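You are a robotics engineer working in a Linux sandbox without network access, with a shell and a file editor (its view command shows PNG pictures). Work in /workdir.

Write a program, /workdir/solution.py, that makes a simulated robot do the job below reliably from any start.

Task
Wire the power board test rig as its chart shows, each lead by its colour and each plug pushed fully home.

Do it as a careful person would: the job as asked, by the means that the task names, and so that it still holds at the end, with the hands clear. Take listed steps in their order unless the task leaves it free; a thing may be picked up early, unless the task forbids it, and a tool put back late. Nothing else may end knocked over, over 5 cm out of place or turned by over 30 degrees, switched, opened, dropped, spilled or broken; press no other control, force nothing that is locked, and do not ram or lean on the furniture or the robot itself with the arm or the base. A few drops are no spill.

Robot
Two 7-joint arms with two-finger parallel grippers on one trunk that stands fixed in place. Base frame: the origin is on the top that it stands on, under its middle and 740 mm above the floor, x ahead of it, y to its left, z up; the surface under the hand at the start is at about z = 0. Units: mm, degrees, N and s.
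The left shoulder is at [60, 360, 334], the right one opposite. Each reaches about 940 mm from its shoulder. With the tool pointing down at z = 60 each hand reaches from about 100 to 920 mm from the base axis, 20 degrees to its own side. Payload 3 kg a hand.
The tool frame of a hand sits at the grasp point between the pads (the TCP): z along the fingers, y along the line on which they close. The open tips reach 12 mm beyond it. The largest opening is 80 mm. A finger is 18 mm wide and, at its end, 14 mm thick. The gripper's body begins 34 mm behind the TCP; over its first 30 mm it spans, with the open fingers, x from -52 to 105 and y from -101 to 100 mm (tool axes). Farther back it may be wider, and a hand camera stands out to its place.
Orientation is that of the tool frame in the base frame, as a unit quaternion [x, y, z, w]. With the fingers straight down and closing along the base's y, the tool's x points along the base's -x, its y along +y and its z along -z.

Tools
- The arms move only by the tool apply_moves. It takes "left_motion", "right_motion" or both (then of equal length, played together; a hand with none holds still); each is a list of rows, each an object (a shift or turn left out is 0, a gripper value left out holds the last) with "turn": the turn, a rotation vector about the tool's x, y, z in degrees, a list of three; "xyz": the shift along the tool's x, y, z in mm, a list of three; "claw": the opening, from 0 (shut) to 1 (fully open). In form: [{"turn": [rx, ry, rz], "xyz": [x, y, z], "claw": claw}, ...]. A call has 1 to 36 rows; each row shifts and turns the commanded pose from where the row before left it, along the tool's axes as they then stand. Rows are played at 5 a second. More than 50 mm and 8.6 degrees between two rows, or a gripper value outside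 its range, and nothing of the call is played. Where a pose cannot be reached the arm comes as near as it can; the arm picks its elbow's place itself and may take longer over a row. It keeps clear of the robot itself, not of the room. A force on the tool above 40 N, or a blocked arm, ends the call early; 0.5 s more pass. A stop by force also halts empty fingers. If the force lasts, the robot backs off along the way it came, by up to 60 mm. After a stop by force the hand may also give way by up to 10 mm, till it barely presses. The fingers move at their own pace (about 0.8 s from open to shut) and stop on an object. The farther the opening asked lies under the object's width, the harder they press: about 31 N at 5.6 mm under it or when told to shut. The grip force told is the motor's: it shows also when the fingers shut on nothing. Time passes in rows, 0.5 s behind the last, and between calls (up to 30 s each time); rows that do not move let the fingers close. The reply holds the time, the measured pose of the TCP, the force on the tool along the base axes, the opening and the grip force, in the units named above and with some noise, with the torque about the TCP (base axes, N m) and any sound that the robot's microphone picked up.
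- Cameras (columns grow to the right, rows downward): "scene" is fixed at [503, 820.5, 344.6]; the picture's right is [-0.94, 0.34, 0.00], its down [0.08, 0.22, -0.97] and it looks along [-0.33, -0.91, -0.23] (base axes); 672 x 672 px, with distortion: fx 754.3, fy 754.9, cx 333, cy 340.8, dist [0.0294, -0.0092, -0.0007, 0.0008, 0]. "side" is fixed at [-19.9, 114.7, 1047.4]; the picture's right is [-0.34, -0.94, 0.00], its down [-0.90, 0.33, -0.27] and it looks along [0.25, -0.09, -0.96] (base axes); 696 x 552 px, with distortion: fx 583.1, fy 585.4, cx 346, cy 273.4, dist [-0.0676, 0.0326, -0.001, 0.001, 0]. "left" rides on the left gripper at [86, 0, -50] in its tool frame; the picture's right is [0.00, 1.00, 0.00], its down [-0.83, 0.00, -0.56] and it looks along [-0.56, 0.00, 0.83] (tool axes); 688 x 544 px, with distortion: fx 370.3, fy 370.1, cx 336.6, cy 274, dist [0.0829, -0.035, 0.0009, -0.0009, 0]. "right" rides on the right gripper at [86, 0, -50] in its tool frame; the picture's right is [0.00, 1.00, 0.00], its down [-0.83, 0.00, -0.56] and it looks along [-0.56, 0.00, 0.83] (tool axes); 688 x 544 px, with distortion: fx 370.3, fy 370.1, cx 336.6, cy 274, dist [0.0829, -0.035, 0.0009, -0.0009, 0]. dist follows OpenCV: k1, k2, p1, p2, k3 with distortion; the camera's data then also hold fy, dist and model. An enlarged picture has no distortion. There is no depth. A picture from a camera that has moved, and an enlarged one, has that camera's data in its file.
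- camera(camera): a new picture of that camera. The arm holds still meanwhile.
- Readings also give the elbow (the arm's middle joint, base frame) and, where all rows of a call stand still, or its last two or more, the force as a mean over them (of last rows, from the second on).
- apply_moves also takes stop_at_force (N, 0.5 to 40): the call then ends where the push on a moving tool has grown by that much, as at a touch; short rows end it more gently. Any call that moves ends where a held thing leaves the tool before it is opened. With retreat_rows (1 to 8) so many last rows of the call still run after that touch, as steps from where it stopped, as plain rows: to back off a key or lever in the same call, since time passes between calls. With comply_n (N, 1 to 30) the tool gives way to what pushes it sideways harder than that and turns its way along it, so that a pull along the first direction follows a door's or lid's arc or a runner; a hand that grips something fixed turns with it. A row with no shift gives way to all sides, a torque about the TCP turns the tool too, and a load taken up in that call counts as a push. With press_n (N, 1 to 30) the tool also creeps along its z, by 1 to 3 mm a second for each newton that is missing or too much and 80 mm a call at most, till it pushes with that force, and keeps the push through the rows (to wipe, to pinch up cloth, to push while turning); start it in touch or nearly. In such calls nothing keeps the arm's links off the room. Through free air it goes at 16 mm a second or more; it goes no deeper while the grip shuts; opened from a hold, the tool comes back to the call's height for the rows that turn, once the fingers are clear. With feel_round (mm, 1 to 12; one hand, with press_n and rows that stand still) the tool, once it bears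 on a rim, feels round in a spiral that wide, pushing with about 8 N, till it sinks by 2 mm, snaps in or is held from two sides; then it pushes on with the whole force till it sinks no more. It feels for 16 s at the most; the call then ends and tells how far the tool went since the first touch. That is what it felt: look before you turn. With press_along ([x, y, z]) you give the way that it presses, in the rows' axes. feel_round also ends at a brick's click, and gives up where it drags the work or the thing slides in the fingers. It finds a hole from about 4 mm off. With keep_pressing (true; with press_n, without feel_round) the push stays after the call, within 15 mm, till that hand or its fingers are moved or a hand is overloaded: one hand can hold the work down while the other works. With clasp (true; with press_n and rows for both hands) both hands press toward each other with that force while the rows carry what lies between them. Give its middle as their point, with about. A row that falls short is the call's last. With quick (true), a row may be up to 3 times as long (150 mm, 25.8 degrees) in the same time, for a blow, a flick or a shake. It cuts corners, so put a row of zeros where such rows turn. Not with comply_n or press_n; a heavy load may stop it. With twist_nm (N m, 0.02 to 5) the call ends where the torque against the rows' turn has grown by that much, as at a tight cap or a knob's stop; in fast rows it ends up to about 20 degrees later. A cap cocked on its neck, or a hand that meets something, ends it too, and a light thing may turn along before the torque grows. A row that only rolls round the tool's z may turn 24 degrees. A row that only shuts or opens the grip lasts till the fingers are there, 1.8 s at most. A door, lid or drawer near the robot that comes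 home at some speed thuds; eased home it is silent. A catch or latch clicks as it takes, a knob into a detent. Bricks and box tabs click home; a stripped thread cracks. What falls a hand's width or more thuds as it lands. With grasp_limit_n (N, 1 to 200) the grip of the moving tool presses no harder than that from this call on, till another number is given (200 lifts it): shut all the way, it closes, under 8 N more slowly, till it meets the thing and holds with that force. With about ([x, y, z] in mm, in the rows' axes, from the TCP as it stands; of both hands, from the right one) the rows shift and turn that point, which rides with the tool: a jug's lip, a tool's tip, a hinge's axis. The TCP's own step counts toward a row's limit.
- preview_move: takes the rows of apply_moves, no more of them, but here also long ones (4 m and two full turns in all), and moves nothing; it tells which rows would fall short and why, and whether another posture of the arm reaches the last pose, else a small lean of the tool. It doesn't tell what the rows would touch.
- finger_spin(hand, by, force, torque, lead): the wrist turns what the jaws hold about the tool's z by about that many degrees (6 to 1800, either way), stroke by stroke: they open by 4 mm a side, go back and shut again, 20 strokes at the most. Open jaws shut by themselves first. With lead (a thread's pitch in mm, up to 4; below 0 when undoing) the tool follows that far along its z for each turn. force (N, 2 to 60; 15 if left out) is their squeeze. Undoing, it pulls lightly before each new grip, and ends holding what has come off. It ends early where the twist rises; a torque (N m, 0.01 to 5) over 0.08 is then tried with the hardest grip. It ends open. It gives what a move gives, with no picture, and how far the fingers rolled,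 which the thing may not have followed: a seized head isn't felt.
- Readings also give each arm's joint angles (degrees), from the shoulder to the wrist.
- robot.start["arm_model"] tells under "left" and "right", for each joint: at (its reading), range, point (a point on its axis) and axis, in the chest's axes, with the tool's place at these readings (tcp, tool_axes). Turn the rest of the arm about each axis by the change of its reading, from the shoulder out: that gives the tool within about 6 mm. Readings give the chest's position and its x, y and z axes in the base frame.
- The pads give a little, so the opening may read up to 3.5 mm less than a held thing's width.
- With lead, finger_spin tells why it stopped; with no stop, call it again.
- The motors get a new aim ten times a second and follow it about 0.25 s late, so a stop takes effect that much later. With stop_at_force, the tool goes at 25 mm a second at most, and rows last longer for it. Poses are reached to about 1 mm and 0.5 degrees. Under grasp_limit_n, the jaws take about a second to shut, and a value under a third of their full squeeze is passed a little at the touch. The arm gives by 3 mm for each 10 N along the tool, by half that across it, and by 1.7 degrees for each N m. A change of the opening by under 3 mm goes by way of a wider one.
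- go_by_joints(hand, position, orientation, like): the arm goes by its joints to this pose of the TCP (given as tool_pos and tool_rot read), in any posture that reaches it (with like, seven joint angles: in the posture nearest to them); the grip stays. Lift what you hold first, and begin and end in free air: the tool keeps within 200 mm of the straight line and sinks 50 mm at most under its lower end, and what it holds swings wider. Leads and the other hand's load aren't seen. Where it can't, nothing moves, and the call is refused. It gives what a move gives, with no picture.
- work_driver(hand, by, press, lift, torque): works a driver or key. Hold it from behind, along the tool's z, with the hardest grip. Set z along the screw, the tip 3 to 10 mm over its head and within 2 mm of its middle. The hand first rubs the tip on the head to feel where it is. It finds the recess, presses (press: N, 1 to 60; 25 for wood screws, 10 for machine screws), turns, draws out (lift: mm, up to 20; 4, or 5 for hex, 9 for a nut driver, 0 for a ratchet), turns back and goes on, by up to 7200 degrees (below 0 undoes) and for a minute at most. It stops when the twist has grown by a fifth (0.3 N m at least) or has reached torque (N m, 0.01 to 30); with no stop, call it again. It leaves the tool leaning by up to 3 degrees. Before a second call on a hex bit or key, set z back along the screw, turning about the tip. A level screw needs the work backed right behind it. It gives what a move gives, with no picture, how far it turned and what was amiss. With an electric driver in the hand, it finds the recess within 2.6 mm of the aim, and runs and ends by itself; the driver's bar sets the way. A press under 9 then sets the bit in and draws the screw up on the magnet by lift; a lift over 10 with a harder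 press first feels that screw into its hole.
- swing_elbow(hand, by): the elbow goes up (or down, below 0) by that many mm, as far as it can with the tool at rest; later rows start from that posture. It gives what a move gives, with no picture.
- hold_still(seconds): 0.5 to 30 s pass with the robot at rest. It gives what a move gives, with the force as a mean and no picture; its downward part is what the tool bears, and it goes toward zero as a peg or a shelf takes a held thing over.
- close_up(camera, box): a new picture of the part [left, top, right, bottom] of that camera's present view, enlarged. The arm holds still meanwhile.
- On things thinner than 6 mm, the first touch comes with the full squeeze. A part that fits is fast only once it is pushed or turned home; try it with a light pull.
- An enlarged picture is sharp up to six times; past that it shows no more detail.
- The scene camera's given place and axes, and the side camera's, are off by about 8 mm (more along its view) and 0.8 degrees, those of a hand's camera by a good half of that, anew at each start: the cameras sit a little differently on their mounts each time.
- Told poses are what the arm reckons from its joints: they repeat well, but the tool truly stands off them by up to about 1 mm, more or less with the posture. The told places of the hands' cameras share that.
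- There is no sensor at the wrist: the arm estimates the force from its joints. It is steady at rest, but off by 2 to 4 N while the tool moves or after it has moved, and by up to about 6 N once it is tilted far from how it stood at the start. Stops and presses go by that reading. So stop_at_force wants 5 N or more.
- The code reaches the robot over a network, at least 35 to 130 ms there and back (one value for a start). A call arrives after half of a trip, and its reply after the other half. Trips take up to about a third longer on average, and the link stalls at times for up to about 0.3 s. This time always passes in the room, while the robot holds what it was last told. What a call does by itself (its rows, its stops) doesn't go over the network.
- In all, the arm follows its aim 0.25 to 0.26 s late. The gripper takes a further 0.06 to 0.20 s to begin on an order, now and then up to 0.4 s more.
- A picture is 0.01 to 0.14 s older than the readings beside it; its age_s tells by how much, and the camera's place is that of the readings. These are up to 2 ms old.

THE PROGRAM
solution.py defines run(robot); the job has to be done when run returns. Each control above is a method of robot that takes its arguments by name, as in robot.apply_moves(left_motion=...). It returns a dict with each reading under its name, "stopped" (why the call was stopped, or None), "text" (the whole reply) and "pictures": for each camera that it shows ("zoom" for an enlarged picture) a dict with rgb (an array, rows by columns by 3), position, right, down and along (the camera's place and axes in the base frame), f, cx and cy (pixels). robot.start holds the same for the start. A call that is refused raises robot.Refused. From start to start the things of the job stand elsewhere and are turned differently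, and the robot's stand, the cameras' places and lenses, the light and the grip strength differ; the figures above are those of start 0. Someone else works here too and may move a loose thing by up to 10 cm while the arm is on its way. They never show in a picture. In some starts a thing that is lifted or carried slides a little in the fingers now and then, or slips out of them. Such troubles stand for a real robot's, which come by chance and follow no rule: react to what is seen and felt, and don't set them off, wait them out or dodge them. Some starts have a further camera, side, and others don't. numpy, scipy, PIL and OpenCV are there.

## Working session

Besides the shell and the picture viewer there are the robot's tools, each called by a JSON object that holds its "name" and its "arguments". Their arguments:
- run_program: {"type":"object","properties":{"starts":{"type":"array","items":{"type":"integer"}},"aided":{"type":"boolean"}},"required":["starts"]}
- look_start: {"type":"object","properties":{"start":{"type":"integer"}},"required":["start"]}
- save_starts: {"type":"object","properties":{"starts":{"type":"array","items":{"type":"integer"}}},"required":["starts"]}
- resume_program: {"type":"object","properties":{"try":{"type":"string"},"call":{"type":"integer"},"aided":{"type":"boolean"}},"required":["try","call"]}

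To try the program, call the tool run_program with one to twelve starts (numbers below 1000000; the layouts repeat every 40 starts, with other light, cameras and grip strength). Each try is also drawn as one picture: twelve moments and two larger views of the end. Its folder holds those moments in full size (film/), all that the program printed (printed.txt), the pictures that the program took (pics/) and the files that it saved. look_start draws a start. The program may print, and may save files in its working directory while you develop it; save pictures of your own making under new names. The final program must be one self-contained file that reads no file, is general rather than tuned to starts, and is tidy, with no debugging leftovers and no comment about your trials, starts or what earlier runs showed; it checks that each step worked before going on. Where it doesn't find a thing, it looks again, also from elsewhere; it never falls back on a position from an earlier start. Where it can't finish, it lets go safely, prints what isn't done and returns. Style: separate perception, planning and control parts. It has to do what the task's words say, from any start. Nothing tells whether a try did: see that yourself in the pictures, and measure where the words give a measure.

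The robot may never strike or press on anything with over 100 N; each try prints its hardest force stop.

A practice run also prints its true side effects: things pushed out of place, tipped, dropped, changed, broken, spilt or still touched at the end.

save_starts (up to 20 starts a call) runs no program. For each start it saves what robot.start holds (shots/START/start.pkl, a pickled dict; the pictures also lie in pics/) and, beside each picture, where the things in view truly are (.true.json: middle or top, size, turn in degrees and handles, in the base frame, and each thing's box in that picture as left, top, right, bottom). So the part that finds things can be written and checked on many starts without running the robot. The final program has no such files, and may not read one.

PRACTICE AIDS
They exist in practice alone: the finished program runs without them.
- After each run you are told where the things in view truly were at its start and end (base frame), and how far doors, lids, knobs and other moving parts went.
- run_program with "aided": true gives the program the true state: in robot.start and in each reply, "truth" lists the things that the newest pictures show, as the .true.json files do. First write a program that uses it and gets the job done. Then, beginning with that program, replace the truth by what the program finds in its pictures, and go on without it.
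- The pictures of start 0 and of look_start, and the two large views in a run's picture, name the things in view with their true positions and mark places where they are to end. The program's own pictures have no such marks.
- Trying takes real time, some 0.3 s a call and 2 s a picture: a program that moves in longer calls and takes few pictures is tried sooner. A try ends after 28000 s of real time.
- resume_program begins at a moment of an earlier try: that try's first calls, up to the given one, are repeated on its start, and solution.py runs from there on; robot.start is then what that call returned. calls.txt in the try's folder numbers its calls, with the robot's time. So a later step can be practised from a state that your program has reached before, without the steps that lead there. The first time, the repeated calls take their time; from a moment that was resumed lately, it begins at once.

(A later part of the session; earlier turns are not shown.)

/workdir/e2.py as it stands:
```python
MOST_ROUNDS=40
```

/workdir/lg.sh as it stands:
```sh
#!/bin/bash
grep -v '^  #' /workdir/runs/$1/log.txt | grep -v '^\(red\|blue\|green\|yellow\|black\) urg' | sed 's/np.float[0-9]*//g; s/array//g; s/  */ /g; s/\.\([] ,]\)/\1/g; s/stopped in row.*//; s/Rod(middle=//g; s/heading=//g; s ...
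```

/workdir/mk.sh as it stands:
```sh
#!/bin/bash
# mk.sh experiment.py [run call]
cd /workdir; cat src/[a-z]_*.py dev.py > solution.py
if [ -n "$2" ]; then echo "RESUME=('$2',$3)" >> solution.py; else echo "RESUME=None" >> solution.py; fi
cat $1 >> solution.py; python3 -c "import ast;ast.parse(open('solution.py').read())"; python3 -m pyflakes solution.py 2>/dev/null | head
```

```bash
cd /workdir; ./lg.sh 037_start10; grep -n '' runs/037_start10/log.txt | sed -n '5,32p' | sed 's/q \[[^]]*\]//; s/  */ /g' | cut -c1-150
```

```text
gap 335 -105.0 2.4 0.90 [52.0]
push [19.6 0.1 -0 ]
gap 360 -105.0 0.2 0.91 [49.0]
Not done: the red plug of socket 1 from the left is not in; the red plug of socket 3 from the left is not in; the yellow plug of socket 4 from the left is not in; the blu
5: #336 apply l 1 [206.5, -105.2, 258.2] F [-0.2, 0.8, -1.8] w 19.9 t 667.3
6: #337 go_by l 0 [328.2, -105.3, 225.2] F [-1.9, 0.9, -0.5] w 19.9 t 668.9
7: #338 apply l 24 {'stop_at_force': 18.0} [357.2, -105.5, 68.3] F [-1.8, -0.2, -1.1] w 19.6 t 676.9
8: #339 apply l 2 {'grasp_limit_n': 200.0} [357.0, -105.2, 68.1] F [-1.6, 0.7, -0.4] w 10.8 t 678.0
9: #340 apply l 4 [356.9, -105.2, 83.8] F [-1.1, -0.4, -3.0] w 10.8 t 679.4
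10: #341 apply l 18 {'stop_at_force': 9.0} [372.8, -105.2, 82.2] F [-0.7, -1.2, -1.1] w 10.8 t 683.5
11: #342 apply l 8 {'stop_at_force': 9.0} [342.1, -105.1, 84.1] F [1.4, 0.9, -2.1] w 10.8 t 685.6
12: #343 apply l 4 {'stop_at_force': 9.0} [357.2, -105.5, 82.6] F [-1.9, -0.8, -1.3] w 10.8 t 687.0
13: #344 apply l 3 {'press_n': 20, 'feel_round': 6} [356.9, -105.1, 65.1] F [-0.4, -0.3, 0.5] w 10.8 snap stopped in row 3 (left hand): it sank and be
14: #345 apply l 1 [356.9, -105.1, 65.4] F [0.3, -0.3, 1.2] w 16.8 t 692.7
15: #346 apply l 1 {'stop_at_force': 18.0} [357.0, -104.8, 68.6] F [-1.2, 0.5, -2.1] w 16.8 t 693.4
16: #347 apply l 2 {'grasp_limit_n': 200.0} [357.1, -104.9, 68.7] F [-1.1, 0.9, -2.3] w 10.8 t 694.6
17: #348 apply l 11 {'stop_at_force': 24} [357.5, -105.2, 68.7] F [-0.3, 2.1, 1.3] w 10.8 stopped in row 8 (left hand): the force on the tool changed 
18: #349 apply l 1 [357.4, -105.2, 68.6] F [0.9, 0.9, 0.3] w 19.9 t 697.7
19: #350 apply l 2 {'stop_at_force': 9.0} [376.9, -104.9, 69.3] F [-3.6, -0.8, -0.4] w 19.9 t 699.1
20:push [19.6 0.1 -0. ]
21: #351 apply l 1 [376.8, -105.0, 69.5] F [-2.3, -0.7, -0.5] w 19.9 t 699.8
22: #352 apply l 23 {'stop_at_force': 9.0} [377.7, -105.6, 160.2] F [-1.2, -0.1, -3.7] w 19.9 stopped in row 9 (left hand): the force on the tool chan
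23: #353 apply l 8 {'stop_at_force': 9.0} [377.9, -105.0, 70.1] F [0.6, 0.0, 0.8] w 19.9 t 708.7
24: #354 apply l 8 {'stop_at_force': 9.0} [292.6, -105.5, 69.6] F [0.3, 0.8, 0.0] w 19.9 t 712.7
25: #355 apply l 4 {'stop_at_force': 9.0} [292.3, -105.1, 30.0] F [1.0, -0.2, -0.7] w 19.9 t 714.9
26: #356 apply l 4 {'stop_at_force': 9.0} [247.1, -104.8, 30.0] F [1.5, -0.1, 0.1] w 19.9 t 717.3
27: #357 apply l 26 {'stop_at_force': 9.0} [246.2, -103.5, 341.6] F [-0.1, -1.0, -2.4] w 19.9 t 730.4
28: #358 go_by l 0 [206.3, -105.0, 257.6] F [0.8, 0.3, 1.0] w 19.9 t 731.6
29: #359 camera left
30: #360 close_up left
31:gap 360 -105.0 0.2 0.91 [49.0]
32: #361 go_by l 0 [490.3, 329.0, 539.3] F [-0.1, 0.8, -0.1] w 19.9 t 734.9
```

```bash
cd /workdir && ./mk.sh e2.py; rm -rf src_038; cp -r src src_038
```

```text
(no output)
```

{"name": "run_program", "arguments": {"starts": [1,4,5,10,19,20,13,14,16,17,18,21], "aided": true}}

```text
start 1: the program ran to its end; ended at 1740 s after 783 calls; force stops 0; side effects: none; picture: runs/038_start1/film.png
truly, at the start (base frame, mm): red test lead middle [83.0, -42.0, 2.0]; red banana plug middle [118.0, 106.0, 6.0], turned -19.0 degrees; red banana plug middle [48.0, -190.0, 6.0], turned -19.0 degrees; yellow test lead middle [256.0, 57.0, 3.0]; yellow banana plug middle [262.0, 209.0, 6.0], turned -8.0 degrees; yellow banana plug middle [247.0, -94.0, 10.0], turned 26.0 degrees; black test lead middle [262.0, -118.0, 2.0]; black banana plug middle [212.0, 83.0, 6.0], turned 11.0 degrees; black banana plug middle [313.0, -318.0, 6.0], turned 11.0 degrees; blue test lead middle [188.0, -197.0, 2.0]; blue banana plug middle [212.0, -47.0, 6.0], turned -14.0 degrees; blue banana plug middle [164.0, -347.0, 6.0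], turned -14.0 degrees; green test lead middle [273.0, -83.0, 7.0]; green banana plug middle [270.0, 69.0, 6.0], turned -176.0 degrees; green banana plug middle [270.0, -235.0, 6.0], turned -7.0 degrees; wiring chart middle [595.0, -28.0, 133.0], turned -88.0 degrees
truly, at the end (base frame, mm): red test lead middle [367.0, 128.0, 83.0]; red banana plug middle [358.0, 182.0, 50.0], turned -174.0 degrees; red banana plug middle [358.0, 60.0, 49.0], turned 0.0 degrees; yellow test lead middle [378.0, 16.0, 109.0]; yellow banana plug middle [358.0, 16.0, 50.0], turned 164.0 degrees; yellow banana plug middle [358.0, -55.0, 50.0], turned -54.0 degrees; black test lead middle [316.0, 8.0, 122.0]; black banana plug middle [358.0, 138.0, 49.0], turned -180.0 degrees; black banana plug middle [358.0, -93.0, 49.0], turned 45.0 degrees; blue test lead middle [355.0, -189.0, 86.0]; blue banana plug middle [358.0, -131.0, 49.0], turned 137.0 degrees; blue banana plug middle [358.0, -240.0, 49.0], turned 0.0 degrees; green test lead middle [382.0, -223.0, 72.0]; green banana plug middle [358.0, -169.0, 49.0], turned -138.0 degrees; green banana plug middle [358.0, -284.0, 49.0], turned 90.0 degrees

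start 4: the program ran to its end; ended at 2860 s after 1242 calls; force stops 4, the hardest at 40 N; side effects: none; picture: runs/038_start4/film.png
truly, at the start (base frame, mm): red test lead middle [69.0, -50.0, 2.0]; red banana plug middle [49.0, 100.0, 6.0], turned 3.0 degrees; red banana plug middle [90.0, -201.0, 6.0], turned 2.0 degrees; yellow test lead middle [133.0, 13.0, 2.0]; yellow banana plug middle [157.0, 163.0, 6.0], turned -14.0 degrees; yellow banana plug middle [109.0, -137.0, 6.0], turned -14.0 degrees; black test lead middle [211.0, -8.0, 3.0]; black banana plug middle [220.0, 194.0, 6.0], turned -20.0 degrees; black banana plug middle [238.0, -211.0, 6.0], turned 1.0 degrees; blue test lead middle [184.0, -166.0, 2.0]; blue banana plug middle [172.0, -15.0, 6.0], turned -1.0 degrees; blue banana plug middle [195.0, -318.0, 6.0], turned -1.0 degrees; green test lead middle [216.0, -92.0, 2.0]; green banana plug middle [241.0, 57.0, 6.0], turned -21.0 degrees; green banana plug middle [203.0, -244.0, 6.0], turned -11.0 degrees; wiring chart middle [551.0, -36.0, 133.0], turned -90.0 degrees
truly, at the end (base frame, mm): red test lead middle [273.0, -39.0, 53.0]; red banana plug middle [308.0, 60.0, 50.0], turned 144.0 degrees; red banana plug middle [192.0, -131.0, 6.0], turned -68.0 degrees; yellow test lead middle [290.0, -29.0, 65.0]; yellow banana plug middle [308.0, 16.0, 49.0], turned 179.0 degrees; yellow banana plug middle [308.0, -55.0, 49.0], turned 55.0 degrees; black test lead middle [356.0, 10.0, 78.0]; black banana plug middle [308.0, 138.0, 50.0], turned -150.0 degrees; black banana plug middle [308.0, -93.0, 49.0], turned 47.0 degrees; blue test lead middle [308.0, -157.0, 77.0]; blue banana plug middle [308.0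, -131.0, 50.0], turned 150.0 degrees; blue banana plug middle [308.0, -240.0, 49.0], turned -146.0 degrees; green test lead middle [303.0, -213.0, 91.0]; green banana plug middle [308.0, -284.0, 49.0], turned 180.0 degrees; green banana plug middle [308.0, -169.0, 49.0], turned 0.0 degrees

start 5: the program ran to its end; ended at 1714 s after 777 calls; force stops 1, the hardest at 40 N; side effects: none; picture: runs/038_start5/film.png
truly, at the start (base frame, mm): red test lead middle [140.0, 48.0, 2.0]; red banana plug middle [147.0, 200.0, 6.0], turned -8.0 degrees; red banana plug middle [133.0, -103.0, 6.0], turned -8.0 degrees; yellow test lead middle [190.0, 186.0, 2.0]; yellow banana plug middle [192.0, 338.0, 6.0], turned -5.0 degrees; yellow banana plug middle [189.0, 34.0, 6.0], turned -6.0 degrees; black test lead middle [246.0, 33.0, 2.0]; black banana plug middle [229.0, 239.0, 6.0], turned 2.0 degrees; black banana plug middle [264.0, -173.0, 6.0], turned 2.0 degrees; blue test lead middle [175.0, -123.0, 2.0]; blue banana plug middle [160.0, 28.0, 6.0], turned 1.0 degrees; blue banana plug middle [191.0, -275.0, 6.0], turned 1.0 degrees; green test lead middle [207.0, 11.0, 2.0]; green banana plug middle [224.0, 162.0, 6.0], turned -11.0 degrees; green banana plug middle [191.0, -140.0, 6.0], turned -11.0 degrees; wiring chart middle [548.0, 84.0, 133.0], turned -91.0 degrees
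truly, at the end (base frame, mm): red test lead middle [222.0, 176.0, 62.0]; red banana plug middle [140.0, 266.0, 6.0], turned 20.0 degrees; red banana plug middle [308.0, 160.0, 50.0], turned 0.0 degrees; yellow test lead middle [312.0, 108.0, 90.0]; yellow banana plug middle [308.0, 116.0, 49.0], turned 179.0 degrees; yellow banana plug middle [308.0, 45.0, 49.0], turned 45.0 degrees; black test lead middle [195.0, 125.0, 7.0]; black banana plug middle [249.0, 321.0, 6.0], turned -25.0 degrees; black banana plug middle [247.0, -49.0, 6.0], turned -117.0 degrees; blue test lead middle [190.0, -202.0, 6.0]; blue banana plug middle [170.0, -52.0, 6.0], turned 11.0 degrees; blue banana plug middle [179.0, -353.0, 6.0], turned 173.0 degrees; green test lead middle [278.0, -101.0, 81.0]; green banana plug middle [308.0, -69.0, 51.0], turned 55.0 degrees; green banana plug middle [308.0, -184.0, 49.0], turned 4.0 degrees

start 10: the program ran to its end; ended at 1636 s after 826 calls; force stops 2, the hardest at 40 N; side effects: none; picture: runs/038_start10/film.png
truly, at the start (base frame, mm): red test lead middle [176.0, -60.0, 4.0]; red banana plug middle [181.0, 89.0, 6.0], turned 5.0 degrees; red banana plug middle [157.0, -210.0, 6.0], turned -12.0 degrees; yellow test lead middle [235.0, -50.0, 2.0]; yellow banana plug middle [229.0, 102.0, 6.0], turned -2.0 degrees; yellow banana plug middle [242.0, -202.0, 6.0], turned -3.0 degrees; black test lead middle [299.0, -86.0, 2.0]; black banana plug middle [296.0, 120.0, 6.0], turned -2.0 degrees; black banana plug middle [301.0, -293.0, 6.0], turned -2.0 degrees; blue test lead middle [180.0, -161.0, 2.0]; blue banana plug middle [147.0, -12.0, 6.0], turned 11.0 degrees; blue banana plug middle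 [205.0, -310.0, 6.0], turned 5.0 degrees; green test lead middle [259.0, -183.0, 2.0]; green banana plug middle [265.0, -31.0, 6.0], turned -7.0 degrees; green banana plug middle [254.0, -335.0, 6.0], turned -7.0 degrees; wiring chart middle [587.0, -121.0, 133.0], turned -92.0 degrees
truly, at the end (base frame, mm): red test lead middle [327.0, 64.0, 117.0]; red banana plug middle [358.0, 132.0, 49.0], turned 180.0 degrees; red banana plug middle [358.0, 10.0, 49.0], turned 46.0 degrees; yellow test lead middle [369.0, -38.0, 99.0]; yellow banana plug middle [358.0, -34.0, 49.0], turned 131.0 degrees; yellow banana plug middle [358.0, -105.0, 49.0], turned -3.0 degrees; black test lead middle [345.0, -37.0, 60.0]; black banana plug middle [358.0, 88.0, 49.0], turned -178.0 degrees; black banana plug middle [358.0, -143.0, 50.0], turned 2.0 degrees; blue test lead middle [535.0, 181.0, 8.0]; blue banana plug middle [669.0, 239.0, 6.0], turned 126.0 degrees; blue banana plug middle [480.0, 193.0, 6.0], turned -72.0 degrees; green test lead middle [385.0, -274.0, 106.0]; green banana plug middle [358.0, -334.0, 50.0], turned 131.0 degrees; green banana plug middle [358.0, -219.0, 49.0], turned 2.0 degrees

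start 19: the program ran to its end; ended at 2790 s after 1392 calls; force stops 1, the hardest at 40 N; side effects: none; picture: runs/038_start19/film.png
truly, at the start (base frame, mm): red test lead middle [73.0, -4.0, 2.0]; red banana plug middle [88.0, 147.0, 6.0], turned -11.0 degrees; red banana plug middle [59.0, -156.0, 6.0], turned -11.0 degrees; yellow test lead middle [206.0, 67.0, 2.0]; yellow banana plug middle [218.0, 219.0, 6.0], turned -9.0 degrees; yellow banana plug middle [195.0, -84.0, 6.0], turned -9.0 degrees; black test lead middle [255.0, -10.0, 2.0]; black banana plug middle [256.0, 196.0, 6.0], turned -3.0 degrees; black banana plug middle [253.0, -217.0, 6.0], turned -3.0 degrees; blue test lead middle [169.0, -179.0, 2.0]; blue banana plug middle [140.0, -29.0, 6.0], turned 6.0 degrees; blue banana plug middle [199.0, -328.0, 6.0], turned 6.0 degrees; green test lead middle [177.0, -25.0, 2.0]; green banana plug middle [170.0, 127.0, 6.0], turned -2.0 degrees; green banana plug middle [185.0, -177.0, 6.0], turned -2.0 degrees; wiring chart middle [541.0, 0.0, 133.0], turned -90.0 degrees
truly, at the end (base frame, mm): red test lead middle [281.0, 167.0, 53.0]; red banana plug middle [308.0, 110.0, 49.0], turned 180.0 degrees; red banana plug middle [308.0, 232.0, 50.0], turned 44.0 degrees; yellow test lead middle [242.0, 61.0, 31.0]; yellow banana plug middle [308.0, 66.0, 49.0], turned 168.0 degrees; yellow banana plug middle [201.0, 45.0, 6.0], turned -37.0 degrees; black test lead middle [264.0, 60.0, 45.0]; black banana plug middle [308.0, 188.0, 50.0], turned -171.0 degrees; black banana plug middle [308.0, -43.0, 49.0], turned 77.0 degrees; blue test lead middle [268.0, -140.0, 101.0]; blue banana plug middle [308.0,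 -81.0, 49.0], turned 135.0 degrees; blue banana plug middle [308.0, -190.0, 49.0], turned 45.0 degrees; green test lead middle [325.0, -184.0, 73.0]; green banana plug middle [308.0, -119.0, 49.0], turned -137.0 degrees; green banana plug middle [308.0, -234.0, 50.0], turned -28.0 degrees

start 20: the program ran to its end; ended at 2658 s after 1340 calls; force stops 0; side effects: none; picture: runs/038_start20/film.png
truly, at the start (base frame, mm): red test lead middle [119.0, 54.0, 2.0]; red banana plug middle [101.0, 205.0, 6.0], turned 2.0 degrees; red banana plug middle [138.0, -97.0, 6.0], turned 2.0 degrees; yellow test lead middle [226.0, -12.0, 2.0]; yellow banana plug middle [270.0, 134.0, 6.0], turned -22.0 degrees; yellow banana plug middle [182.0, -157.0, 6.0], turned -21.0 degrees; black test lead middle [309.0, 19.0, 2.0]; black banana plug middle [309.0, 225.0, 6.0], turned -3.0 degrees; black banana plug middle [309.0, -188.0, 6.0], turned -2.0 degrees; blue test lead middle [265.0, -209.0, 2.0]; blue banana plug middle [225.0, -63.0, 6.0], turned 7.0 degrees; blue banana plug middle [322.0, -350.0, 6.0], turned 19.0 degrees; green test lead middle [277.0, -113.0, 2.0]; green banana plug middle [280.0, 39.0, 6.0], turned -5.0 degrees; green banana plug middle [274.0, -265.0, 6.0], turned -157.0 degrees; wiring chart middle [603.0, 41.0, 133.0], turned -90.0 degrees
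truly, at the end (base frame, mm): red test lead middle [326.0, 167.0, 50.0]; red banana plug middle [358.0, 232.0, 49.0], turned -179.0 degrees; red banana plug middle [358.0, 110.0, 49.0], turned 45.0 degrees; yellow test lead middle [297.0, 21.0, 43.0]; yellow banana plug middle [358.0, 66.0, 50.0], turned -148.0 degrees; yellow banana plug middle [286.0, -22.0, 6.0], turned -85.0 degrees; black test lead middle [318.0, 49.0, 51.0]; black banana plug middle [358.0, 188.0, 50.0], turned -172.0 degrees; black banana plug middle [358.0, -43.0, 49.0], turned 28.0 degrees; blue test lead middle [378.0, -135.0, 123.0]; blue banana plug middle [358.0, -81.0, 49.0], turned -136.0 degrees; blue banana plug middle [358.0, -190.0, 49.0], turned -1.0 degrees; green test lead middle [360.0, -165.0, 82.0]; green banana plug middle [358.0, -119.0, 49.0], turned -180.0 degrees; green banana plug middle [358.0, -234.0, 49.0], turned -98.0 degrees

start 13: the program ran to its end; ended at 52 s after 39 calls; force stops 0; side effects: none; picture: runs/038_start13/film.png
truly, at the start (base frame, mm): red test lead middle [165.0, 176.0, 3.0]; red banana plug middle [198.0, 324.0, 6.0], turned -16.0 degrees; red banana plug middle [114.0, 33.0, 6.0], turned -112.0 degrees; yellow test lead middle [142.0, 43.0, 2.0]; yellow banana plug middle [126.0, 194.0, 6.0], turned 1.0 degrees; yellow banana plug middle [158.0, -108.0, 6.0], turned 0.0 degrees; black test lead middle [304.0, 118.0, 2.0]; black banana plug middle [313.0, 325.0, 6.0], turned -5.0 degrees; black banana plug middle [296.0, -89.0, 6.0], turned -5.0 degrees; blue test lead middle [198.0, -37.0, 2.0]; blue banana plug middle [220.0, 114.0, 6.0], turned -13.0 degrees; blue banana plug middle [176.0, -187.0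, 6.0], turned -13.0 degrees; green test lead middle [253.0, -109.0, 2.0]; green banana plug middle [278.0, 41.0, 6.0], turned -15.0 degrees; green banana plug middle [227.0, -259.0, 6.0], turned -15.0 degrees; wiring chart middle [586.0, 65.0, 133.0], turned -87.0 degrees
truly, at the end (base frame, mm): red test lead middle [165.0, 176.0, 3.0]; red banana plug middle [198.0, 324.0, 6.0], turned -16.0 degrees; red banana plug middle [114.0, 33.0, 6.0], turned -112.0 degrees; yellow test lead middle [142.0, 43.0, 2.0]; yellow banana plug middle [126.0, 194.0, 6.0], turned 1.0 degrees; yellow banana plug middle [158.0, -108.0, 6.0], turned 0.0 degrees; black test lead middle [304.0, 118.0, 2.0]; black banana plug middle [313.0, 325.0, 6.0], turned -5.0 degrees; black banana plug middle [296.0, -89.0, 6.0], turned -5.0 degrees; blue test lead middle [198.0, -37.0, 2.0]; blue banana plug middle [220.0, 114.0, 6.0], turned -13.0 degrees; blue banana plug middle [176.0, -187.0, 6.0], turned -13.0 degrees; green test lead middle [253.0, -109.0, 2.0]; green banana plug middle [278.0, 41.0, 6.0], turned -15.0 degrees; green banana plug middle [227.0, -259.0, 6.0], turned -15.0 degrees; wiring chart middle [586.0, 65.0, 133.0], turned -87.0 degrees

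start 14: the program ran to its end; ended at 1505 s after 682 calls; force stops 2, the hardest at 40 N; side effects: none; picture: runs/038_start14/film.png
truly, at the start (base frame, mm): red test lead middle [146.0, 35.0, 4.0]; red banana plug middle [113.0, 183.0, 6.0], turned 7.0 degrees; red banana plug middle [196.0, -108.0, 6.0], turned -62.0 degrees; yellow test lead middle [237.0, 106.0, 2.0]; yellow banana plug middle [242.0, 258.0, 6.0], turned -7.0 degrees; yellow banana plug middle [232.0, -46.0, 6.0], turned -7.0 degrees; black test lead middle [307.0, -44.0, 2.0]; black banana plug middle [309.0, 163.0, 6.0], turned -3.0 degrees; black banana plug middle [304.0, -251.0, 6.0], turned -3.0 degrees; blue test lead middle [166.0, -59.0, 2.0]; blue banana plug middle [155.0, 93.0, 6.0], turned 0.0 degrees; blue banana plug middle [176.0, -210.0, 6.0], turned 0.0 degrees; green test lead middle [251.0, -138.0, 2.0]; green banana plug middle [283.0, 11.0, 6.0], turned -17.0 degrees; green banana plug middle [219.0, -286.0, 6.0], turned -17.0 degrees; wiring chart middle [593.0, 30.0, 133.0], turned -90.0 degrees
truly, at the end (base frame, mm): red test lead middle [331.0, 170.0, 121.0]; red banana plug middle [358.0, 232.0, 49.0], turned 1.0 degrees; red banana plug middle [358.0, 110.0, 50.0], turned 143.0 degrees; yellow test lead middle [339.0, 37.0, 71.0]; yellow banana plug middle [358.0, 66.0, 49.0], turned 134.0 degrees; yellow banana plug middle [358.0, -5.0, 49.0], turned 0.0 degrees; black test lead middle [331.0, 63.0, 52.0]; black banana plug middle [358.0, 188.0, 49.0], turned -180.0 degrees; black banana plug middle [358.0, -43.0, 49.0], turned 44.0 degrees; blue test lead middle [324.0, -139.0, 116.0]; blue banana plug middle [358.0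, -81.0, 49.0], turned -180.0 degrees; blue banana plug middle [358.0, -190.0, 49.0], turned 44.0 degrees; green test lead middle [376.0, -160.0, 102.0]; green banana plug middle [358.0, -119.0, 49.0], turned 44.0 degrees; green banana plug middle [358.0, -234.0, 49.0], turned -46.0 degrees

start 16: the program ran to its end; ended at 1228 s after 560 calls; force stops 1, the hardest at 40 N; side effects: none; picture: runs/038_start16/film.png
truly, at the start (base frame, mm): red test lead middle [160.0, 107.0, 2.0]; red banana plug middle [151.0, 258.0, 6.0], turned -1.0 degrees; red banana plug middle [159.0, -45.0, 6.0], turned -9.0 degrees; yellow test lead middle [197.0, 13.0, 2.0]; yellow banana plug middle [246.0, 157.0, 6.0], turned -24.0 degrees; yellow banana plug middle [145.0, -130.0, 6.0], turned -27.0 degrees; black test lead middle [303.0, 32.0, 2.0]; black banana plug middle [303.0, 239.0, 6.0], turned -3.0 degrees; black banana plug middle [303.0, -175.0, 6.0], turned -3.0 degrees; blue test lead middle [192.0, -143.0, 2.0]; blue banana plug middle [208.0, 8.0, 6.0], turned -11.0 degrees; blue banana plug middle [177.0, -294.0, 6.0], turned -11.0 degrees; green test lead middle [284.0, -98.0, 2.0]; green banana plug middle [273.0, 54.0, 6.0], turned -1.0 degrees; green banana plug middle [295.0, -249.0, 6.0], turned -1.0 degrees; wiring chart middle [596.0, -14.0, 133.0], turned -92.0 degrees
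truly, at the end (base frame, mm): red test lead middle [327.0, 163.0, 117.0]; red banana plug middle [358.0, 232.0, 49.0], turned -180.0 degrees; red banana plug middle [358.0, 110.0, 49.0], turned 45.0 degrees; yellow test lead middle [366.0, 63.0, 86.0]; yellow banana plug middle [358.0, 66.0, 49.0], turned 175.0 degrees; yellow banana plug middle [358.0, -5.0, 49.0], turned -1.0 degrees; black test lead middle [345.0, 44.0, 60.0]; black banana plug middle [358.0, 188.0, 49.0], turned 179.0 degrees; black banana plug middle [358.0, -43.0, 49.0], turned 139.0 degrees; blue test lead middle [318.0, -139.0, 105.0]; blue banana plug middle [358.0, -81.0, 49.0], turned 180.0 degrees; blue banana plug middle [358.0, -190.0, 49.0], turned 47.0 degrees; green test lead middle [366.0, -174.0, 91.0]; green banana plug middle [358.0, -119.0, 49.0], turned -180.0 degrees; green banana plug middle [358.0, -234.0, 49.0], turned -48.0 degrees

start 17: the program ran to its end; ended at 1172 s after 541 calls; force stops 2, the hardest at 40 N; side effects: none; picture: runs/038_start17/film.png
truly, at the start (base frame, mm): red test lead middle [103.0, 35.0, 2.0]; red banana plug middle [113.0, 187.0, 6.0], turned -9.0 degrees; red banana plug middle [93.0, -116.0, 6.0], turned -9.0 degrees; yellow test lead middle [240.0, 116.0, 2.0]; yellow banana plug middle [252.0, 267.0, 6.0], turned -9.0 degrees; yellow banana plug middle [228.0, -36.0, 6.0], turned -10.0 degrees; black test lead middle [302.0, -29.0, 2.0]; black banana plug middle [300.0, 178.0, 6.0], turned -2.0 degrees; black banana plug middle [303.0, -236.0, 6.0], turned -2.0 degrees; blue test lead middle [161.0, -101.0, 2.0]; blue banana plug middle [202.0, 45.0, 6.0], turned -20.0 degrees; blue banana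 plug middle [121.0, -248.0, 6.0], turned -20.0 degrees; green test lead middle [232.0, -111.0, 2.0]; green banana plug middle [264.0, 37.0, 6.0], turned -17.0 degrees; green banana plug middle [200.0, -260.0, 6.0], turned -17.0 degrees; wiring chart middle [593.0, 65.0, 133.0], turned -88.0 degrees
truly, at the end (base frame, mm): red test lead middle [325.0, 165.0, 116.0]; red banana plug middle [358.0, 232.0, 49.0], turned -179.0 degrees; red banana plug middle [358.0, 110.0, 49.0], turned 45.0 degrees; yellow test lead middle [324.0, 45.0, 76.0]; yellow banana plug middle [358.0, 66.0, 49.0], turned -180.0 degrees; yellow banana plug middle [358.0, -5.0, 49.0], turned 1.0 degrees; black test lead middle [327.0, 69.0, 69.0]; black banana plug middle [358.0, 188.0, 49.0], turned -179.0 degrees; black banana plug middle [358.0, -43.0, 49.0], turned 46.0 degrees; blue test lead middle [321.0, -139.0, 109.0]; blue banana plug middle [358.0, -81.0, 49.0], turned -180.0 degrees; blue banana plug middle [358.0, -190.0, 49.0], turned 46.0 degrees; green test lead middle [394.0, -182.0, 109.0]; green banana plug middle [358.0, -119.0, 49.0], turned -177.0 degrees; green banana plug middle [358.0, -234.0, 50.0], turned -47.0 degrees

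start 18: the program ran to its end; ended at 1128 s after 525 calls; force stops 0; side effects: none; picture: runs/038_start18/film.png
truly, at the start (base frame, mm): red test lead middle [231.0, -3.0, 2.0]; red banana plug middle [218.0, 148.0, 6.0], turned 0.0 degrees; red banana plug middle [236.0, -155.0, 6.0], turned -7.0 degrees; yellow test lead middle [279.0, 143.0, 2.0]; yellow banana plug middle [323.0, 289.0, 6.0], turned -22.0 degrees; yellow banana plug middle [242.0, -4.0, 6.0], turned -16.0 degrees; black test lead middle [294.0, 1.0, 2.0]; black banana plug middle [273.0, 207.0, 6.0], turned -80.0 degrees; black banana plug middle [305.0, -205.0, 6.0], turned 0.0 degrees; blue test lead middle [203.0, -77.0, 2.0]; blue banana plug middle [217.0, 75.0, 6.0], turned -10.0 degrees; blue banana plug middle [188.0, -228.0, 6.0], turned -11.0 degrees; green test lead middle [251.0, -116.0, 2.0]; green banana plug middle [266.0, 35.0, 6.0], turned -11.0 degrees; green banana plug middle [234.0, -267.0, 6.0], turned -11.0 degrees; wiring chart middle [602.0, 25.0, 133.0], turned -90.0 degrees
truly, at the end (base frame, mm): red test lead middle [327.0, 169.0, 119.0]; red banana plug middle [358.0, 232.0, 49.0], turned -136.0 degrees; red banana plug middle [358.0, 110.0, 49.0], turned -1.0 degrees; yellow test lead middle [338.0, 48.0, 70.0]; yellow banana plug middle [358.0, 66.0, 50.0], turned -136.0 degrees; yellow banana plug middle [358.0, -5.0, 49.0], turned -88.0 degrees; black test lead middle [382.0, 48.0, 94.0]; black banana plug middle [358.0, 188.0, 49.0], turned 134.0 degrees; black banana plug middle [358.0, -43.0, 49.0], turned -3.0 degrees; blue test lead middle [308.0, -145.0, 91.0]; blue banana plug middle [358.0, -81.0, 49.0], turned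 -178.0 degrees; blue banana plug middle [358.0, -190.0, 49.0], turned 35.0 degrees; green test lead middle [361.0, -173.0, 88.0]; green banana plug middle [358.0, -119.0, 49.0], turned -180.0 degrees; green banana plug middle [358.0, -234.0, 49.0], turned -2.0 degrees

start 21: the program ran to its end; ended at 1502 s after 707 calls; force stops 0; side effects: none; picture: runs/038_start21/film.png
truly, at the start (base frame, mm): red test lead middle [116.0, 75.0, 2.0]; red banana plug middle [137.0, 225.0, 6.0], turned -13.0 degrees; red banana plug middle [96.0, -76.0, 6.0], turned -13.0 degrees; yellow test lead middle [214.0, 73.0, 2.0]; yellow banana plug middle [243.0, 223.0, 6.0], turned -16.0 degrees; yellow banana plug middle [182.0, -75.0, 6.0], turned -16.0 degrees; black test lead middle [297.0, 61.0, 2.0]; black banana plug middle [300.0, 268.0, 6.0], turned -3.0 degrees; black banana plug middle [294.0, -146.0, 6.0], turned -3.0 degrees; blue test lead middle [223.0, -12.0, 3.0]; blue banana plug middle [208.0, 139.0, 6.0], turned -58.0 degrees; blue banana plug middle [236.0, -164.0, 6.0], turned -82.0 degrees; green test lead middle [237.0, -92.0, 2.0]; green banana plug middle [267.0, 57.0, 6.0], turned -16.0 degrees; green banana plug middle [209.0, -242.0, 6.0], turned -16.0 degrees; wiring chart middle [602.0, -17.0, 133.0], turned -90.0 degrees
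truly, at the end (base frame, mm): red test lead middle [330.0, 166.0, 122.0]; red banana plug middle [358.0, 232.0, 49.0], turned -180.0 degrees; red banana plug middle [358.0, 110.0, 49.0], turned 0.0 degrees; yellow test lead middle [317.0, 35.0, 77.0]; yellow banana plug middle [358.0, 66.0, 49.0], turned 179.0 degrees; yellow banana plug middle [358.0, -5.0, 49.0], turned -43.0 degrees; black test lead middle [366.0, 41.0, 74.0]; black banana plug middle [358.0, 188.0, 49.0], turned -176.0 degrees; black banana plug middle [358.0, -43.0, 49.0], turned 49.0 degrees; blue test lead middle [385.0, -122.0, 87.0]; blue banana plug middle [358.0, -81.0, 49.0], turned 145.0 degrees; blue banana plug middle [358.0, -190.0, 49.0], turned -3.0 degrees; green test lead middle [329.0, -167.0, 117.0]; green banana plug middle [358.0, -119.0, 49.0], turned 180.0 degrees; green banana plug middle [358.0, -234.0, 49.0], turned -44.0 degrees
```

```bash
cd /workdir; cat > ov.sh <<'E'
#!/bin/bash
# ov.sh RUN: errands and setbacks, compactly
grep '^DO\|^SETBACK\|^HEARD\|^STOP\|^gap\|^Not\|^The rig' /workdir/runs/$1/log.txt | grep -v '^gap [0-9]* [-0-9.]* \(-0\|0\)\.[0-9] ' | sed 's/  */ /g; s/\.\([] ,]\)/\1/g; s/\[ /[/g; s/stopped in row.*//; s/stopped (.*//; s/ s None//; s/SETBACK/  !/; s/^DO //; s/ m \([-0-9.]*\)\/[-0-9.]*/ \1/; s/ plug \[/ [/' | cut -c1-${2:-120}
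E
chmod +x ov.sh; ./ov.sh 038_start13; echo; ./ov.sh 038_start20
```

```text
  ! 31 choose>look_over_table>park>travel_to>travel the right arm finds no way
  ! 35 choose>look_over_table>park>travel_to>travel the right arm finds no way
  ! 39 choose>look_over_table>park>travel_to>travel the right arm finds no way
  ! 39 park>travel_to>travel the right arm finds no way
Not done: the red plug of socket 1 from the left is not in; the red plug of socket 3 from the left is not in; the yellow

31 black rake right 0.92 [309 234] at [326 220 13 180 0] to [308 220 13 180 0]
50 green plug right 0.94 [278 50] s 7 at [278 28 13 -90 0] to [289 -119 71 -180 -10]
88 green plug left 0.64 [285 -281] s 9 at [270 -264 13 130 0] to [290 -234 71 180 -10]
124 blue plug left 0.72 [326 -363] s 8 at [319 -342 13 110 0] to [289 -190 71 180 -10]
165 blue plug right 0.86 [237 -29] s 6 at [241 -51 13 -80 0] to [288 -81 71 -180 -10]
202 yellow plug left 0.92 [162 -163] s 4 at [174 -144 13 60 0] to [288 -5 71 180 -10]
238 yellow plug right 0.96 [283 173] s 3 at [275 152 13 -110 0] to [288 66 71 -180 -10]
gap 272 66.0 None 0.89 [49.0]
277 yellow rake right 0.31 [336 -43] at [325 -34 15 180 10] to [245 -34 15 180 10]
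  ! 284 rake>find_hold the yellow lead is not where it was seen
291 yellow rake left 0.34 [338 60] at [325 69 15 180 10] to [297 69 15 180 10]
  ! 298 rake>find_hold the yellow lead is not where it was seen
306 red plug right 0.87 [99 211] s 0 at [103 187 15 -80 10] to [288 232 79 -180 -10]
342 red plug left 0.95 [193 57] s 2 at [207 74 13 50 0] to [287 110 71 180 -10]
380 black drag right 0.43 [289 232] at [301 76 12 90 0] to [156 76 18 90 0]
  ! 389 drag>take_hold>come_down the right hand was 
414 black drag right 0.61 [290 232] at [300 168 12 100 0] to [225 140 18 100 0]
  ! 424 drag>take_hold the fingers came down on something
448 black drag left 0.27 [290 231] at [301 58 12 100 0] to [221 58 18 100 0]
  ! 456 drag>take_hold>come_down the left hand was 
463 black rake right 0.51 [289 232] at [306 218 16 180 20] to [251 218 16 180 20]
496 black plug right 0.16 [230 217] s 1 at [241 197 13 -60 0] to [287 188 71 -180 -10]
532 black rake left 0.77 [306 -154] at [319 -140 16 180 20] to [256 -140 16 180 20]
551 black plug left 0.95 [231 -155] s 5 at [239 -134 13 70 0] to [288 -43 71 180 -10]
602 yellow unplug left -0.10 [358 -5] s 4 at [358 -5 71 180 -6] to [229 -180 50 180 -6]
HEARD 607 pop
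gap 643 -5.0 None 0.99 []
678 yellow fetch left 0.20 [378 66] at [305 32 12 240 0] to [195 33 18 240 0]
  ! 691 drag the left hand was 
744 yellow fetch right -0.05 [378 66] at [301 81 12 40 0] to [191 81 18 40 0]
  ! 752 drag>find_hold the yellow lead is not where it was seen
803 yellow fetch right -0.30 [378 66] at [300 80 12 220 0] to [239 29 18 220 0]
  ! 814 drag the right hand was 
862 yellow plug left 0.81 [337 -5] s 3 at [315 3 13 160 0] to [288 66 71 180 -10]
  ! 868 plug_in>pick_up the yellow plug is not where it was seen
875 yellow drag left 0.86 [294 -49] at [300 29 12 0 0] to [272 76 18 0 0]
  ! 882 drag>find_hold the yellow lead is not where it was seen
906 yellow drag right 0.85 [290 -42] at [300 60 12 180 0] to [272 108 18 180 0]
  ! 912 drag>find_hold the yellow lead is not where it was seen
933 yellow rake left 0.76 [259 5] at [291 -7 13 180 0] to [255 -7 13 180 0]
951 yellow rake left 0.59 [284 -19] at [304 -33 15 180 10] to [256 -33 15 180 10]
969 yellow drag right 0.38 [266 -18] at [319 26 15 350 -30] to [208 119 21 350 -30]
  ! 976 drag>find_hold the yellow lead is not where it was seen
985 yellow rake left 0.59 [265 -19] at [283 -33 13 180 0] to [252 -33 13 180 0]
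1018 yellow plug right 0.52 [338 -3] s 3 at [317 5 13 160 0] to [288 66 71 180 -10]
  ! 1024 plug_in>pick_up the yellow plug is not where it was seen
1031 yellow plug right 0.95 [238 -4] s 3 at [238 -26 13 -90 0] to [288 66 71 -180 -10]
  ! 1037 plug_in>pick_up the yellow plug is not where it was seen
1044 yellow plug left 0.88 [229 -73] s 4 at [236 -52 13 70 0] to [288 -5 71 180 -10]
  ! 1050 plug_in>pick_up the yellow plug is not where it was seen
1058 yellow drag left 0.48 [226 -74] at [231 -61 12 -110 0] to [236 -31 18 -110 0]
  ! 1070 drag>take_hold>make_sure_of_hold the fingers stand 3.0 mm apart, which is not what they should hold
1081 yellow plug right 0.48 [231 -72] s 4 at [235 -49 15 80 10] to [290 -5 79 -180 -10]
  ! 1105 plug_in>stand_upright>touch_wall the pin did not meet the instrument's front
HEARD 1107 thud
1129 yellow plug right 0.85 [212 8] s 3 at [233 -0 13 -20 0] to [288 66 71 -180 -10]
  ! 1139 plug_in>pick_up>take_hold>make_sure_of_hold the fingers stand 2.3 mm apart, which is not what they should hold
1162 yellow plug left 0.96 [272 -13] s 4 at [250 -9 13 170 0] to [288 -5 71 180 -10]
  ! 1168 plug_in>pick_up the yellow plug is not where it was seen
1191 yellow plug right 0.51 [275 -14] s 4 at [253 -10 13 170 0] to [288 -5 71 180 -10]
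1246 yellow unplug right -0.35 [358 -5] s 4 at [358 -5 71 180 -6] to [229 -90 50 180 -6]
HEARD 1251 pop
gap 1274 -5.0 None 0.99 []
1309 yellow plug right 0.80 [234 -35] s 4 at [256 -31 13 10 0] to [288 -5 71 -180 -10]
  ! 1319 plug_in>pick_up>take_hold>make_sure_of_hold the fingers stand 2.3 mm apart, which is not what they should hold
1328 yellow drag left 0.66 [241 -25] at [255 -25 12 180 0] to [227 -15 18 180 0]
  ! 1337 drag>take_hold>make_sure_of_hold the fingers stand 2.8 mm apart, which is not what they should hold
Not done: the yellow plug of socket 4 from the left is not in; the yellow plug of socket 5 from the left is not in.
```

```bash
cd /workdir && grep -h '^gap' runs/038_*/log.txt | awk '{ if($4=="None" && $6!="[]") print }'; echo; ./ov.sh 038_start19 105; echo; ./ov.sh 038_start10 105
```

```text
gap 141 66.0 None 0.99 [49.0]
gap 796 110.0 None 0.84 [49.0]
gap 272 66.0 None 0.89 [49.0]

31 black rake right 0.90 [255 206] at [272 192 13 180 0] to [254 192 13 180 0]
49 yellow plug left 0.67 [198 -94] s 4 at [198 -71 13 90 0] to [238 -5 71 180 -10]
85 yellow drag right 0.39 [225 201] at [238 136 12 100 0] to [210 89 18 100 0]
109 yellow plug right 0.95 [199 158] s 3 at [199 135 13 -90 0] to [238 66 71 -180 -10]
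gap 141 66.0 None 0.99 [49.0]
146 red drag left 0.35 [59 -165] at [61 -151 12 80 0] to [206 -151 18 80 0]
  ! 156 drag the left hand was 
164 yellow plug right 0.96 [289 165] s 3 at [266 161 13 -170 0] to [238 66 71 -180 -10]
  ! 170 plug_in>pick_up the yellow plug is not where it was seen
177 yellow plug left 0.98 [288 31] s 3 at [265 23 15 -160 10] to [239 66 79 -180 -10]
  ! 185 plug_in>pick_up>take_hold>come_down the left hand was 
197 red drag right 0.63 [88 127] at [94 115 12 85 0] to [204 115 18 85 0]
221 red plug right 0.66 [205 126] s 2 at [201 104 13 -100 0] to [237 110 71 -180 -10]
257 red plug right 0.89 [212 -105] s 0 at [217 -81 15 80 10] to [239 231 79 -180 -10]
296 black plug right 0.64 [240 204] s 1 at [240 181 13 -90 0] to [237 188 71 -180 -10]
332 black plug left 0.96 [245 -152] s 5 at [245 -130 13 90 0] to [238 -43 71 180 -10]
368 green plug right 0.85 [172 135] s 7 at [172 112 13 -90 0] to [238 -119 71 -180 -10]
  ! 385 plug_in>carry the right hand was 
392 green plug left 0.61 [196 -176] s 9 at [192 -154 13 100 0] to [238 -233 71 180 -10]
428 green plug right 0.86 [179 -50] s 7 at [186 -69 15 -70 -10] to [240 -119 72 -180 -20]
481 blue drag left 0.88 [140 -23] at [154 -86 12 100 0] to [205 -105 18 100 0]
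514 blue drag left 0.06 [196 -360] at [204 -261 12 35 0] to [179 -118 18 35 0]
  ! 526 drag the left hand was 
HEARD 537 pop
HEARD 540 thud
  ! 541 look_from>travel_to the right arm has no safe posture at [155 150 258 180 10]
  ! 541 look_from>travel_to the right arm has no safe posture at [182 220 275 180 3]
  ! 547 look_from>travel_to the right arm has no safe posture at [155 150 258 180 10]
  ! 547 look_from>travel_to the right arm has no safe posture at [183 220 275 180 3]
gap 570 -119.0 None 0.99 []
578 green drag left 0.74 [151 -116] at [144 -128 12 60 0] to [199 -128 18 60 0]
596 green plug left 0.48 [207 -108] s 7 at [187 -119 13 -150 0] to [238 -119 71 -180 -10]
633 blue drag left 0.82 [135 -236] at [170 -185 12 60 0] to [180 -131 18 60 0]
651 blue plug right 0.88 [199 91] s 6 at [214 74 13 -50 0] to [238 -81 71 -180 -10]
689 blue plug left 0.87 [144 -238] s 8 at [156 -217 15 60 10] to [240 -190 79 180 -10]
740 yellow drag left 0.59 [288 15] at [270 22 15 -20 -30] to [241 11 21 -20 -30]
  ! 748 drag>find_hold the yellow lead is not where it was seen
773 yellow unplug left -0.10 [308 -5] s 4 at [308 -5 70 180 -6] to [179 -180 50 180 -6]
HEARD 778 pop
gap 796 110.0 None 0.84 [49.0]
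gap 807 -5.0 None 0.97 []
827 yellow drag left 0.87 [270 22] at [221 56 12 0 0] to [170 37 18 0 0]
  ! 839 drag the left hand was 
848 yellow drag left 0.89 [274 -2] at [229 33 14 140 15] to [206 14 20 140 15]
  ! 850 drag>find_hold>look_closely>travel>call>call go_by_joints was refused: it found no way there; not
856 yellow drag left 0.82 [276 1] at [242 54 14 340 -15] to [190 35 20 340 -15]
  ! 866 drag>take_hold>make_sure_of_hold the fingers stand 0.0 mm apart, which is not what they should ho
876 yellow rake right 0.59 [252 35] at [275 23 15 180 10] to [259 23 15 180 10]
  ! 887 rake the right hand was 
894 yellow drag left 0.76 [268 -3] at [251 68 14 330 -15] to [196 -27 20 330 -15]
  ! 905 drag the left hand was 
915 yellow rake right 0.42 [261 -12] at [275 2 15 180 10] to [251 2 15 180 10]
933 yellow rake left 0.35 [245 20] at [263 8 13 180 0] to [238 8 13 180 0]
974 yellow fetch right 0.20 [328 66] at [264 62 12 0 0] to [189 35 18 0 0]
  ! 984 drag>take_hold>make_sure_of_hold the fingers stand 0.0 mm apart, which is not what they should ho
  ! 986 look_from>travel_to the right arm has no safe posture at [155 150 258 180 10]
  ! 986 look_from>travel_to the right arm has no safe posture at [182 220 275 180 3]
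  ! 992 look_from>travel_to the right arm has no safe posture at [155 150 258 180 10]
  ! 992 look_from>travel_to the right arm has no safe posture at [183 220 275 180 3]
  ! 998 look_from>travel_to the right arm has no safe posture at [183 180 275 180 3]
1038 yellow plug left 0.14 [254 60] s 4 at [235 49 13 -150 0] to [238 -5 71 -180 -10]
1090 yellow unplug right -0.35 [308 -5] s 4 at [308 -5 70 180 -6] to [179 90 50 180 -6]
HEARD 1095 pop
  ! 1099 look_from>travel_to the right arm has no safe posture at [155 150 258 180 10]
  ! 1099 look_from>travel_to the right arm has no safe posture at [182 220 275 180 3]
  ! 1102 look_from>travel_to the right arm has no safe posture at [155 150 258 180 10]
  ! 1102 look_from>travel_to the right arm has no safe posture at [183 220 275 180 3]
  ! 1108 look_from>travel_to the right arm has no safe posture at [183 180 275 180 3]
gap 1119 -5.0 None 0.98 []
1154 yellow fetch right -0.05 [328 66] at [249 80 12 260 0] to [174 107 18 260 0]
  ! 1163 drag>take_hold the fingers came down on something
  ! 1165 look_from>travel_to the right arm has no safe posture at [155 150 258 180 10]
  ! 1165 look_from>travel_to the right arm has no safe posture at [182 220 275 180 3]
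  ! 1169 look_from>travel_to the right arm has no safe posture at [155 150 258 180 10]
  ! 1169 look_from>travel_to the right arm has no safe posture at [183 220 275 180 3]
  ! 1175 look_from>travel_to the right arm has no safe posture at [183 180 275 180 3]
1216 yellow rake left 0.25 [207 22] at [247 31 13 180 0] to [217 31 13 180 0]
1250 yellow plug right 0.02 [196 52] s 3 at [189 32 15 -110 -10] to [239 66 72 -180 -20]
  ! 1270 plug_in>carry the right hand was 
  ! 1279 look_from>travel_to>travel>call>call go_by_joints was refused: it found no way there; nothing mo
1290 yellow fetch right -0.30 [328 66] at [268 67 14 160 15] to [184 138 20 160 15]
  ! 1297 drag>find_hold the yellow lead is not where it was seen
  ! 1299 look_from>travel_to the right arm has no safe posture at [155 150 258 180 10]
  ! 1299 look_from>travel_to the right arm has no safe posture at [182 220 275 180 3]
  ! 1302 look_from>travel_to the right arm has no safe posture at [155 150 258 180 10]
  ! 1302 look_from>travel_to the right arm has no safe posture at [183 220 275 180 3]
  ! 1308 look_from>travel_to the right arm has no safe posture at [183 180 275 180 3]
1349 yellow rake right 0.40 [229 56] at [247 47 13 180 0] to [218 47 13 180 0]
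  ! 1369 look_from>travel_to>travel>call>call go_by_joints was refused: it found no way there; nothing mo
1381 yellow plug left -0.45 [179 14] s 3 at [194 31 13 50 0] to [238 66 71 180 -10]
  ! 1388 plug_in>pick_up the yellow plug is not where it was seen
Not done: the yellow plug of socket 4 from the left is not in; the yellow plug of socket 5 from the left 

31 black plug left 0.84 [301 -302] s 5 at [301 -280 13 90 0] to [288 -143 71 180 -10]
68 black plug right 0.97 [304 147] s 1 at [300 125 13 -100 0] to [287 88 71 -180 -10]
104 green plug right 0.73 [264 -22] s 7 at [264 -43 15 -90 -10] to [290 -219 72 -180 -20]
  ! 122 plug_in>carry the right hand was 
130 green drag left 0.65 [259 -342] at [255 -274 12 90 0] to [295 -204 18 90 0]
148 green plug left 0.67 [294 -275] s 7 at [294 -252 13 90 0] to [288 -219 71 180 -10]
185 green plug left 0.87 [265 -5] s 9 at [273 -26 13 -70 0] to [288 -334 71 180 -10]
225 yellow plug left 0.95 [240 -211] s 4 at [240 -189 13 90 0] to [288 -105 71 180 -10]
261 yellow plug right 0.95 [239 100] s 3 at [250 81 13 -60 0] to [288 -34 71 -180 -10]
298 red plug right 0.86 [180 101] s 0 at [184 80 15 -80 -10] to [289 132 72 -180 -20]
334 red plug left 0.81 [188 -39] s 2 at [202 -22 13 50 0] to [287 10 71 180 -10]
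372 blue drag left 0.56 [208 -319] at [194 -211 14 90 15] to [219 -68 20 90 15]
392 blue plug left 0.93 [214 -180] s 8 at [214 -158 13 90 0] to [288 -290 71 180 -10]
432 blue drag left 0.92 [195 -142] at [209 -145 12 170 0] to [224 -171 18 170 0]
449 blue drag left 0.96 [204 -169] at [218 -166 12 -170 0] to [223 -137 18 -170 0]
STOP 459 
  ! 459 drag>take_hold>make_sure_of_hold the fingers stand 14.0 mm apart, which is not what they should h
466 blue drag left 0.89 [201 -164] at [246 -162 12 170 0] to [231 -188 18 170 0]
483 blue drag left 0.95 [185 -190] at [199 -188 12 -170 0] to [204 -158 18 -170 0]
501 blue drag left 0.96 [189 -158] at [203 -158 12 180 0] to [226 -138 18 180 0]
518 blue drag left 0.85 [210 -134] at [224 -136 12 170 0] to [201 -155 18 170 0]
535 blue drag left 0.68 [185 -150] at [276 -175 12 150 0] to [261 -149 18 150 0]
552 blue drag left 0.73 [182 -114] at [194 -121 12 150 0] to [217 -101 18 150 0]
569 blue plug right 0.88 [209 -97] s 6 at [225 -110 15 -40 -10] to [290 -181 72 -180 -20]
  ! 584 plug_in>carry there is no way to the socket from here
593 blue drag left 0.65 [210 -92] at [220 -101 12 140 0] to [198 -120 18 140 0]
610 blue drag left 0.51 [185 -108] at [232 -149 12 140 0] to [210 -129 18 140 0]
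STOP 619 
  ! 619 drag>take_hold>make_sure_of_hold the fingers stand 14.3 mm apart, which is not what they should h
641 blue unplug left -0.10 [358 -290] s 8 at [358 -290 71 180 -6] to [229 90 50 180 -6]
HEARD 647 pop
HEARD 653 thud, thud
gap 679 -291.0 None 0.93 []
  ! 706 choose no loose plug can be got at
  ! 752 choose no loose plug can be got at
  ! 798 choose no loose plug can be got at
Not done: the blue plug of socket 7 from the left is not in; the blue plug of socket 9 from the left is n
```

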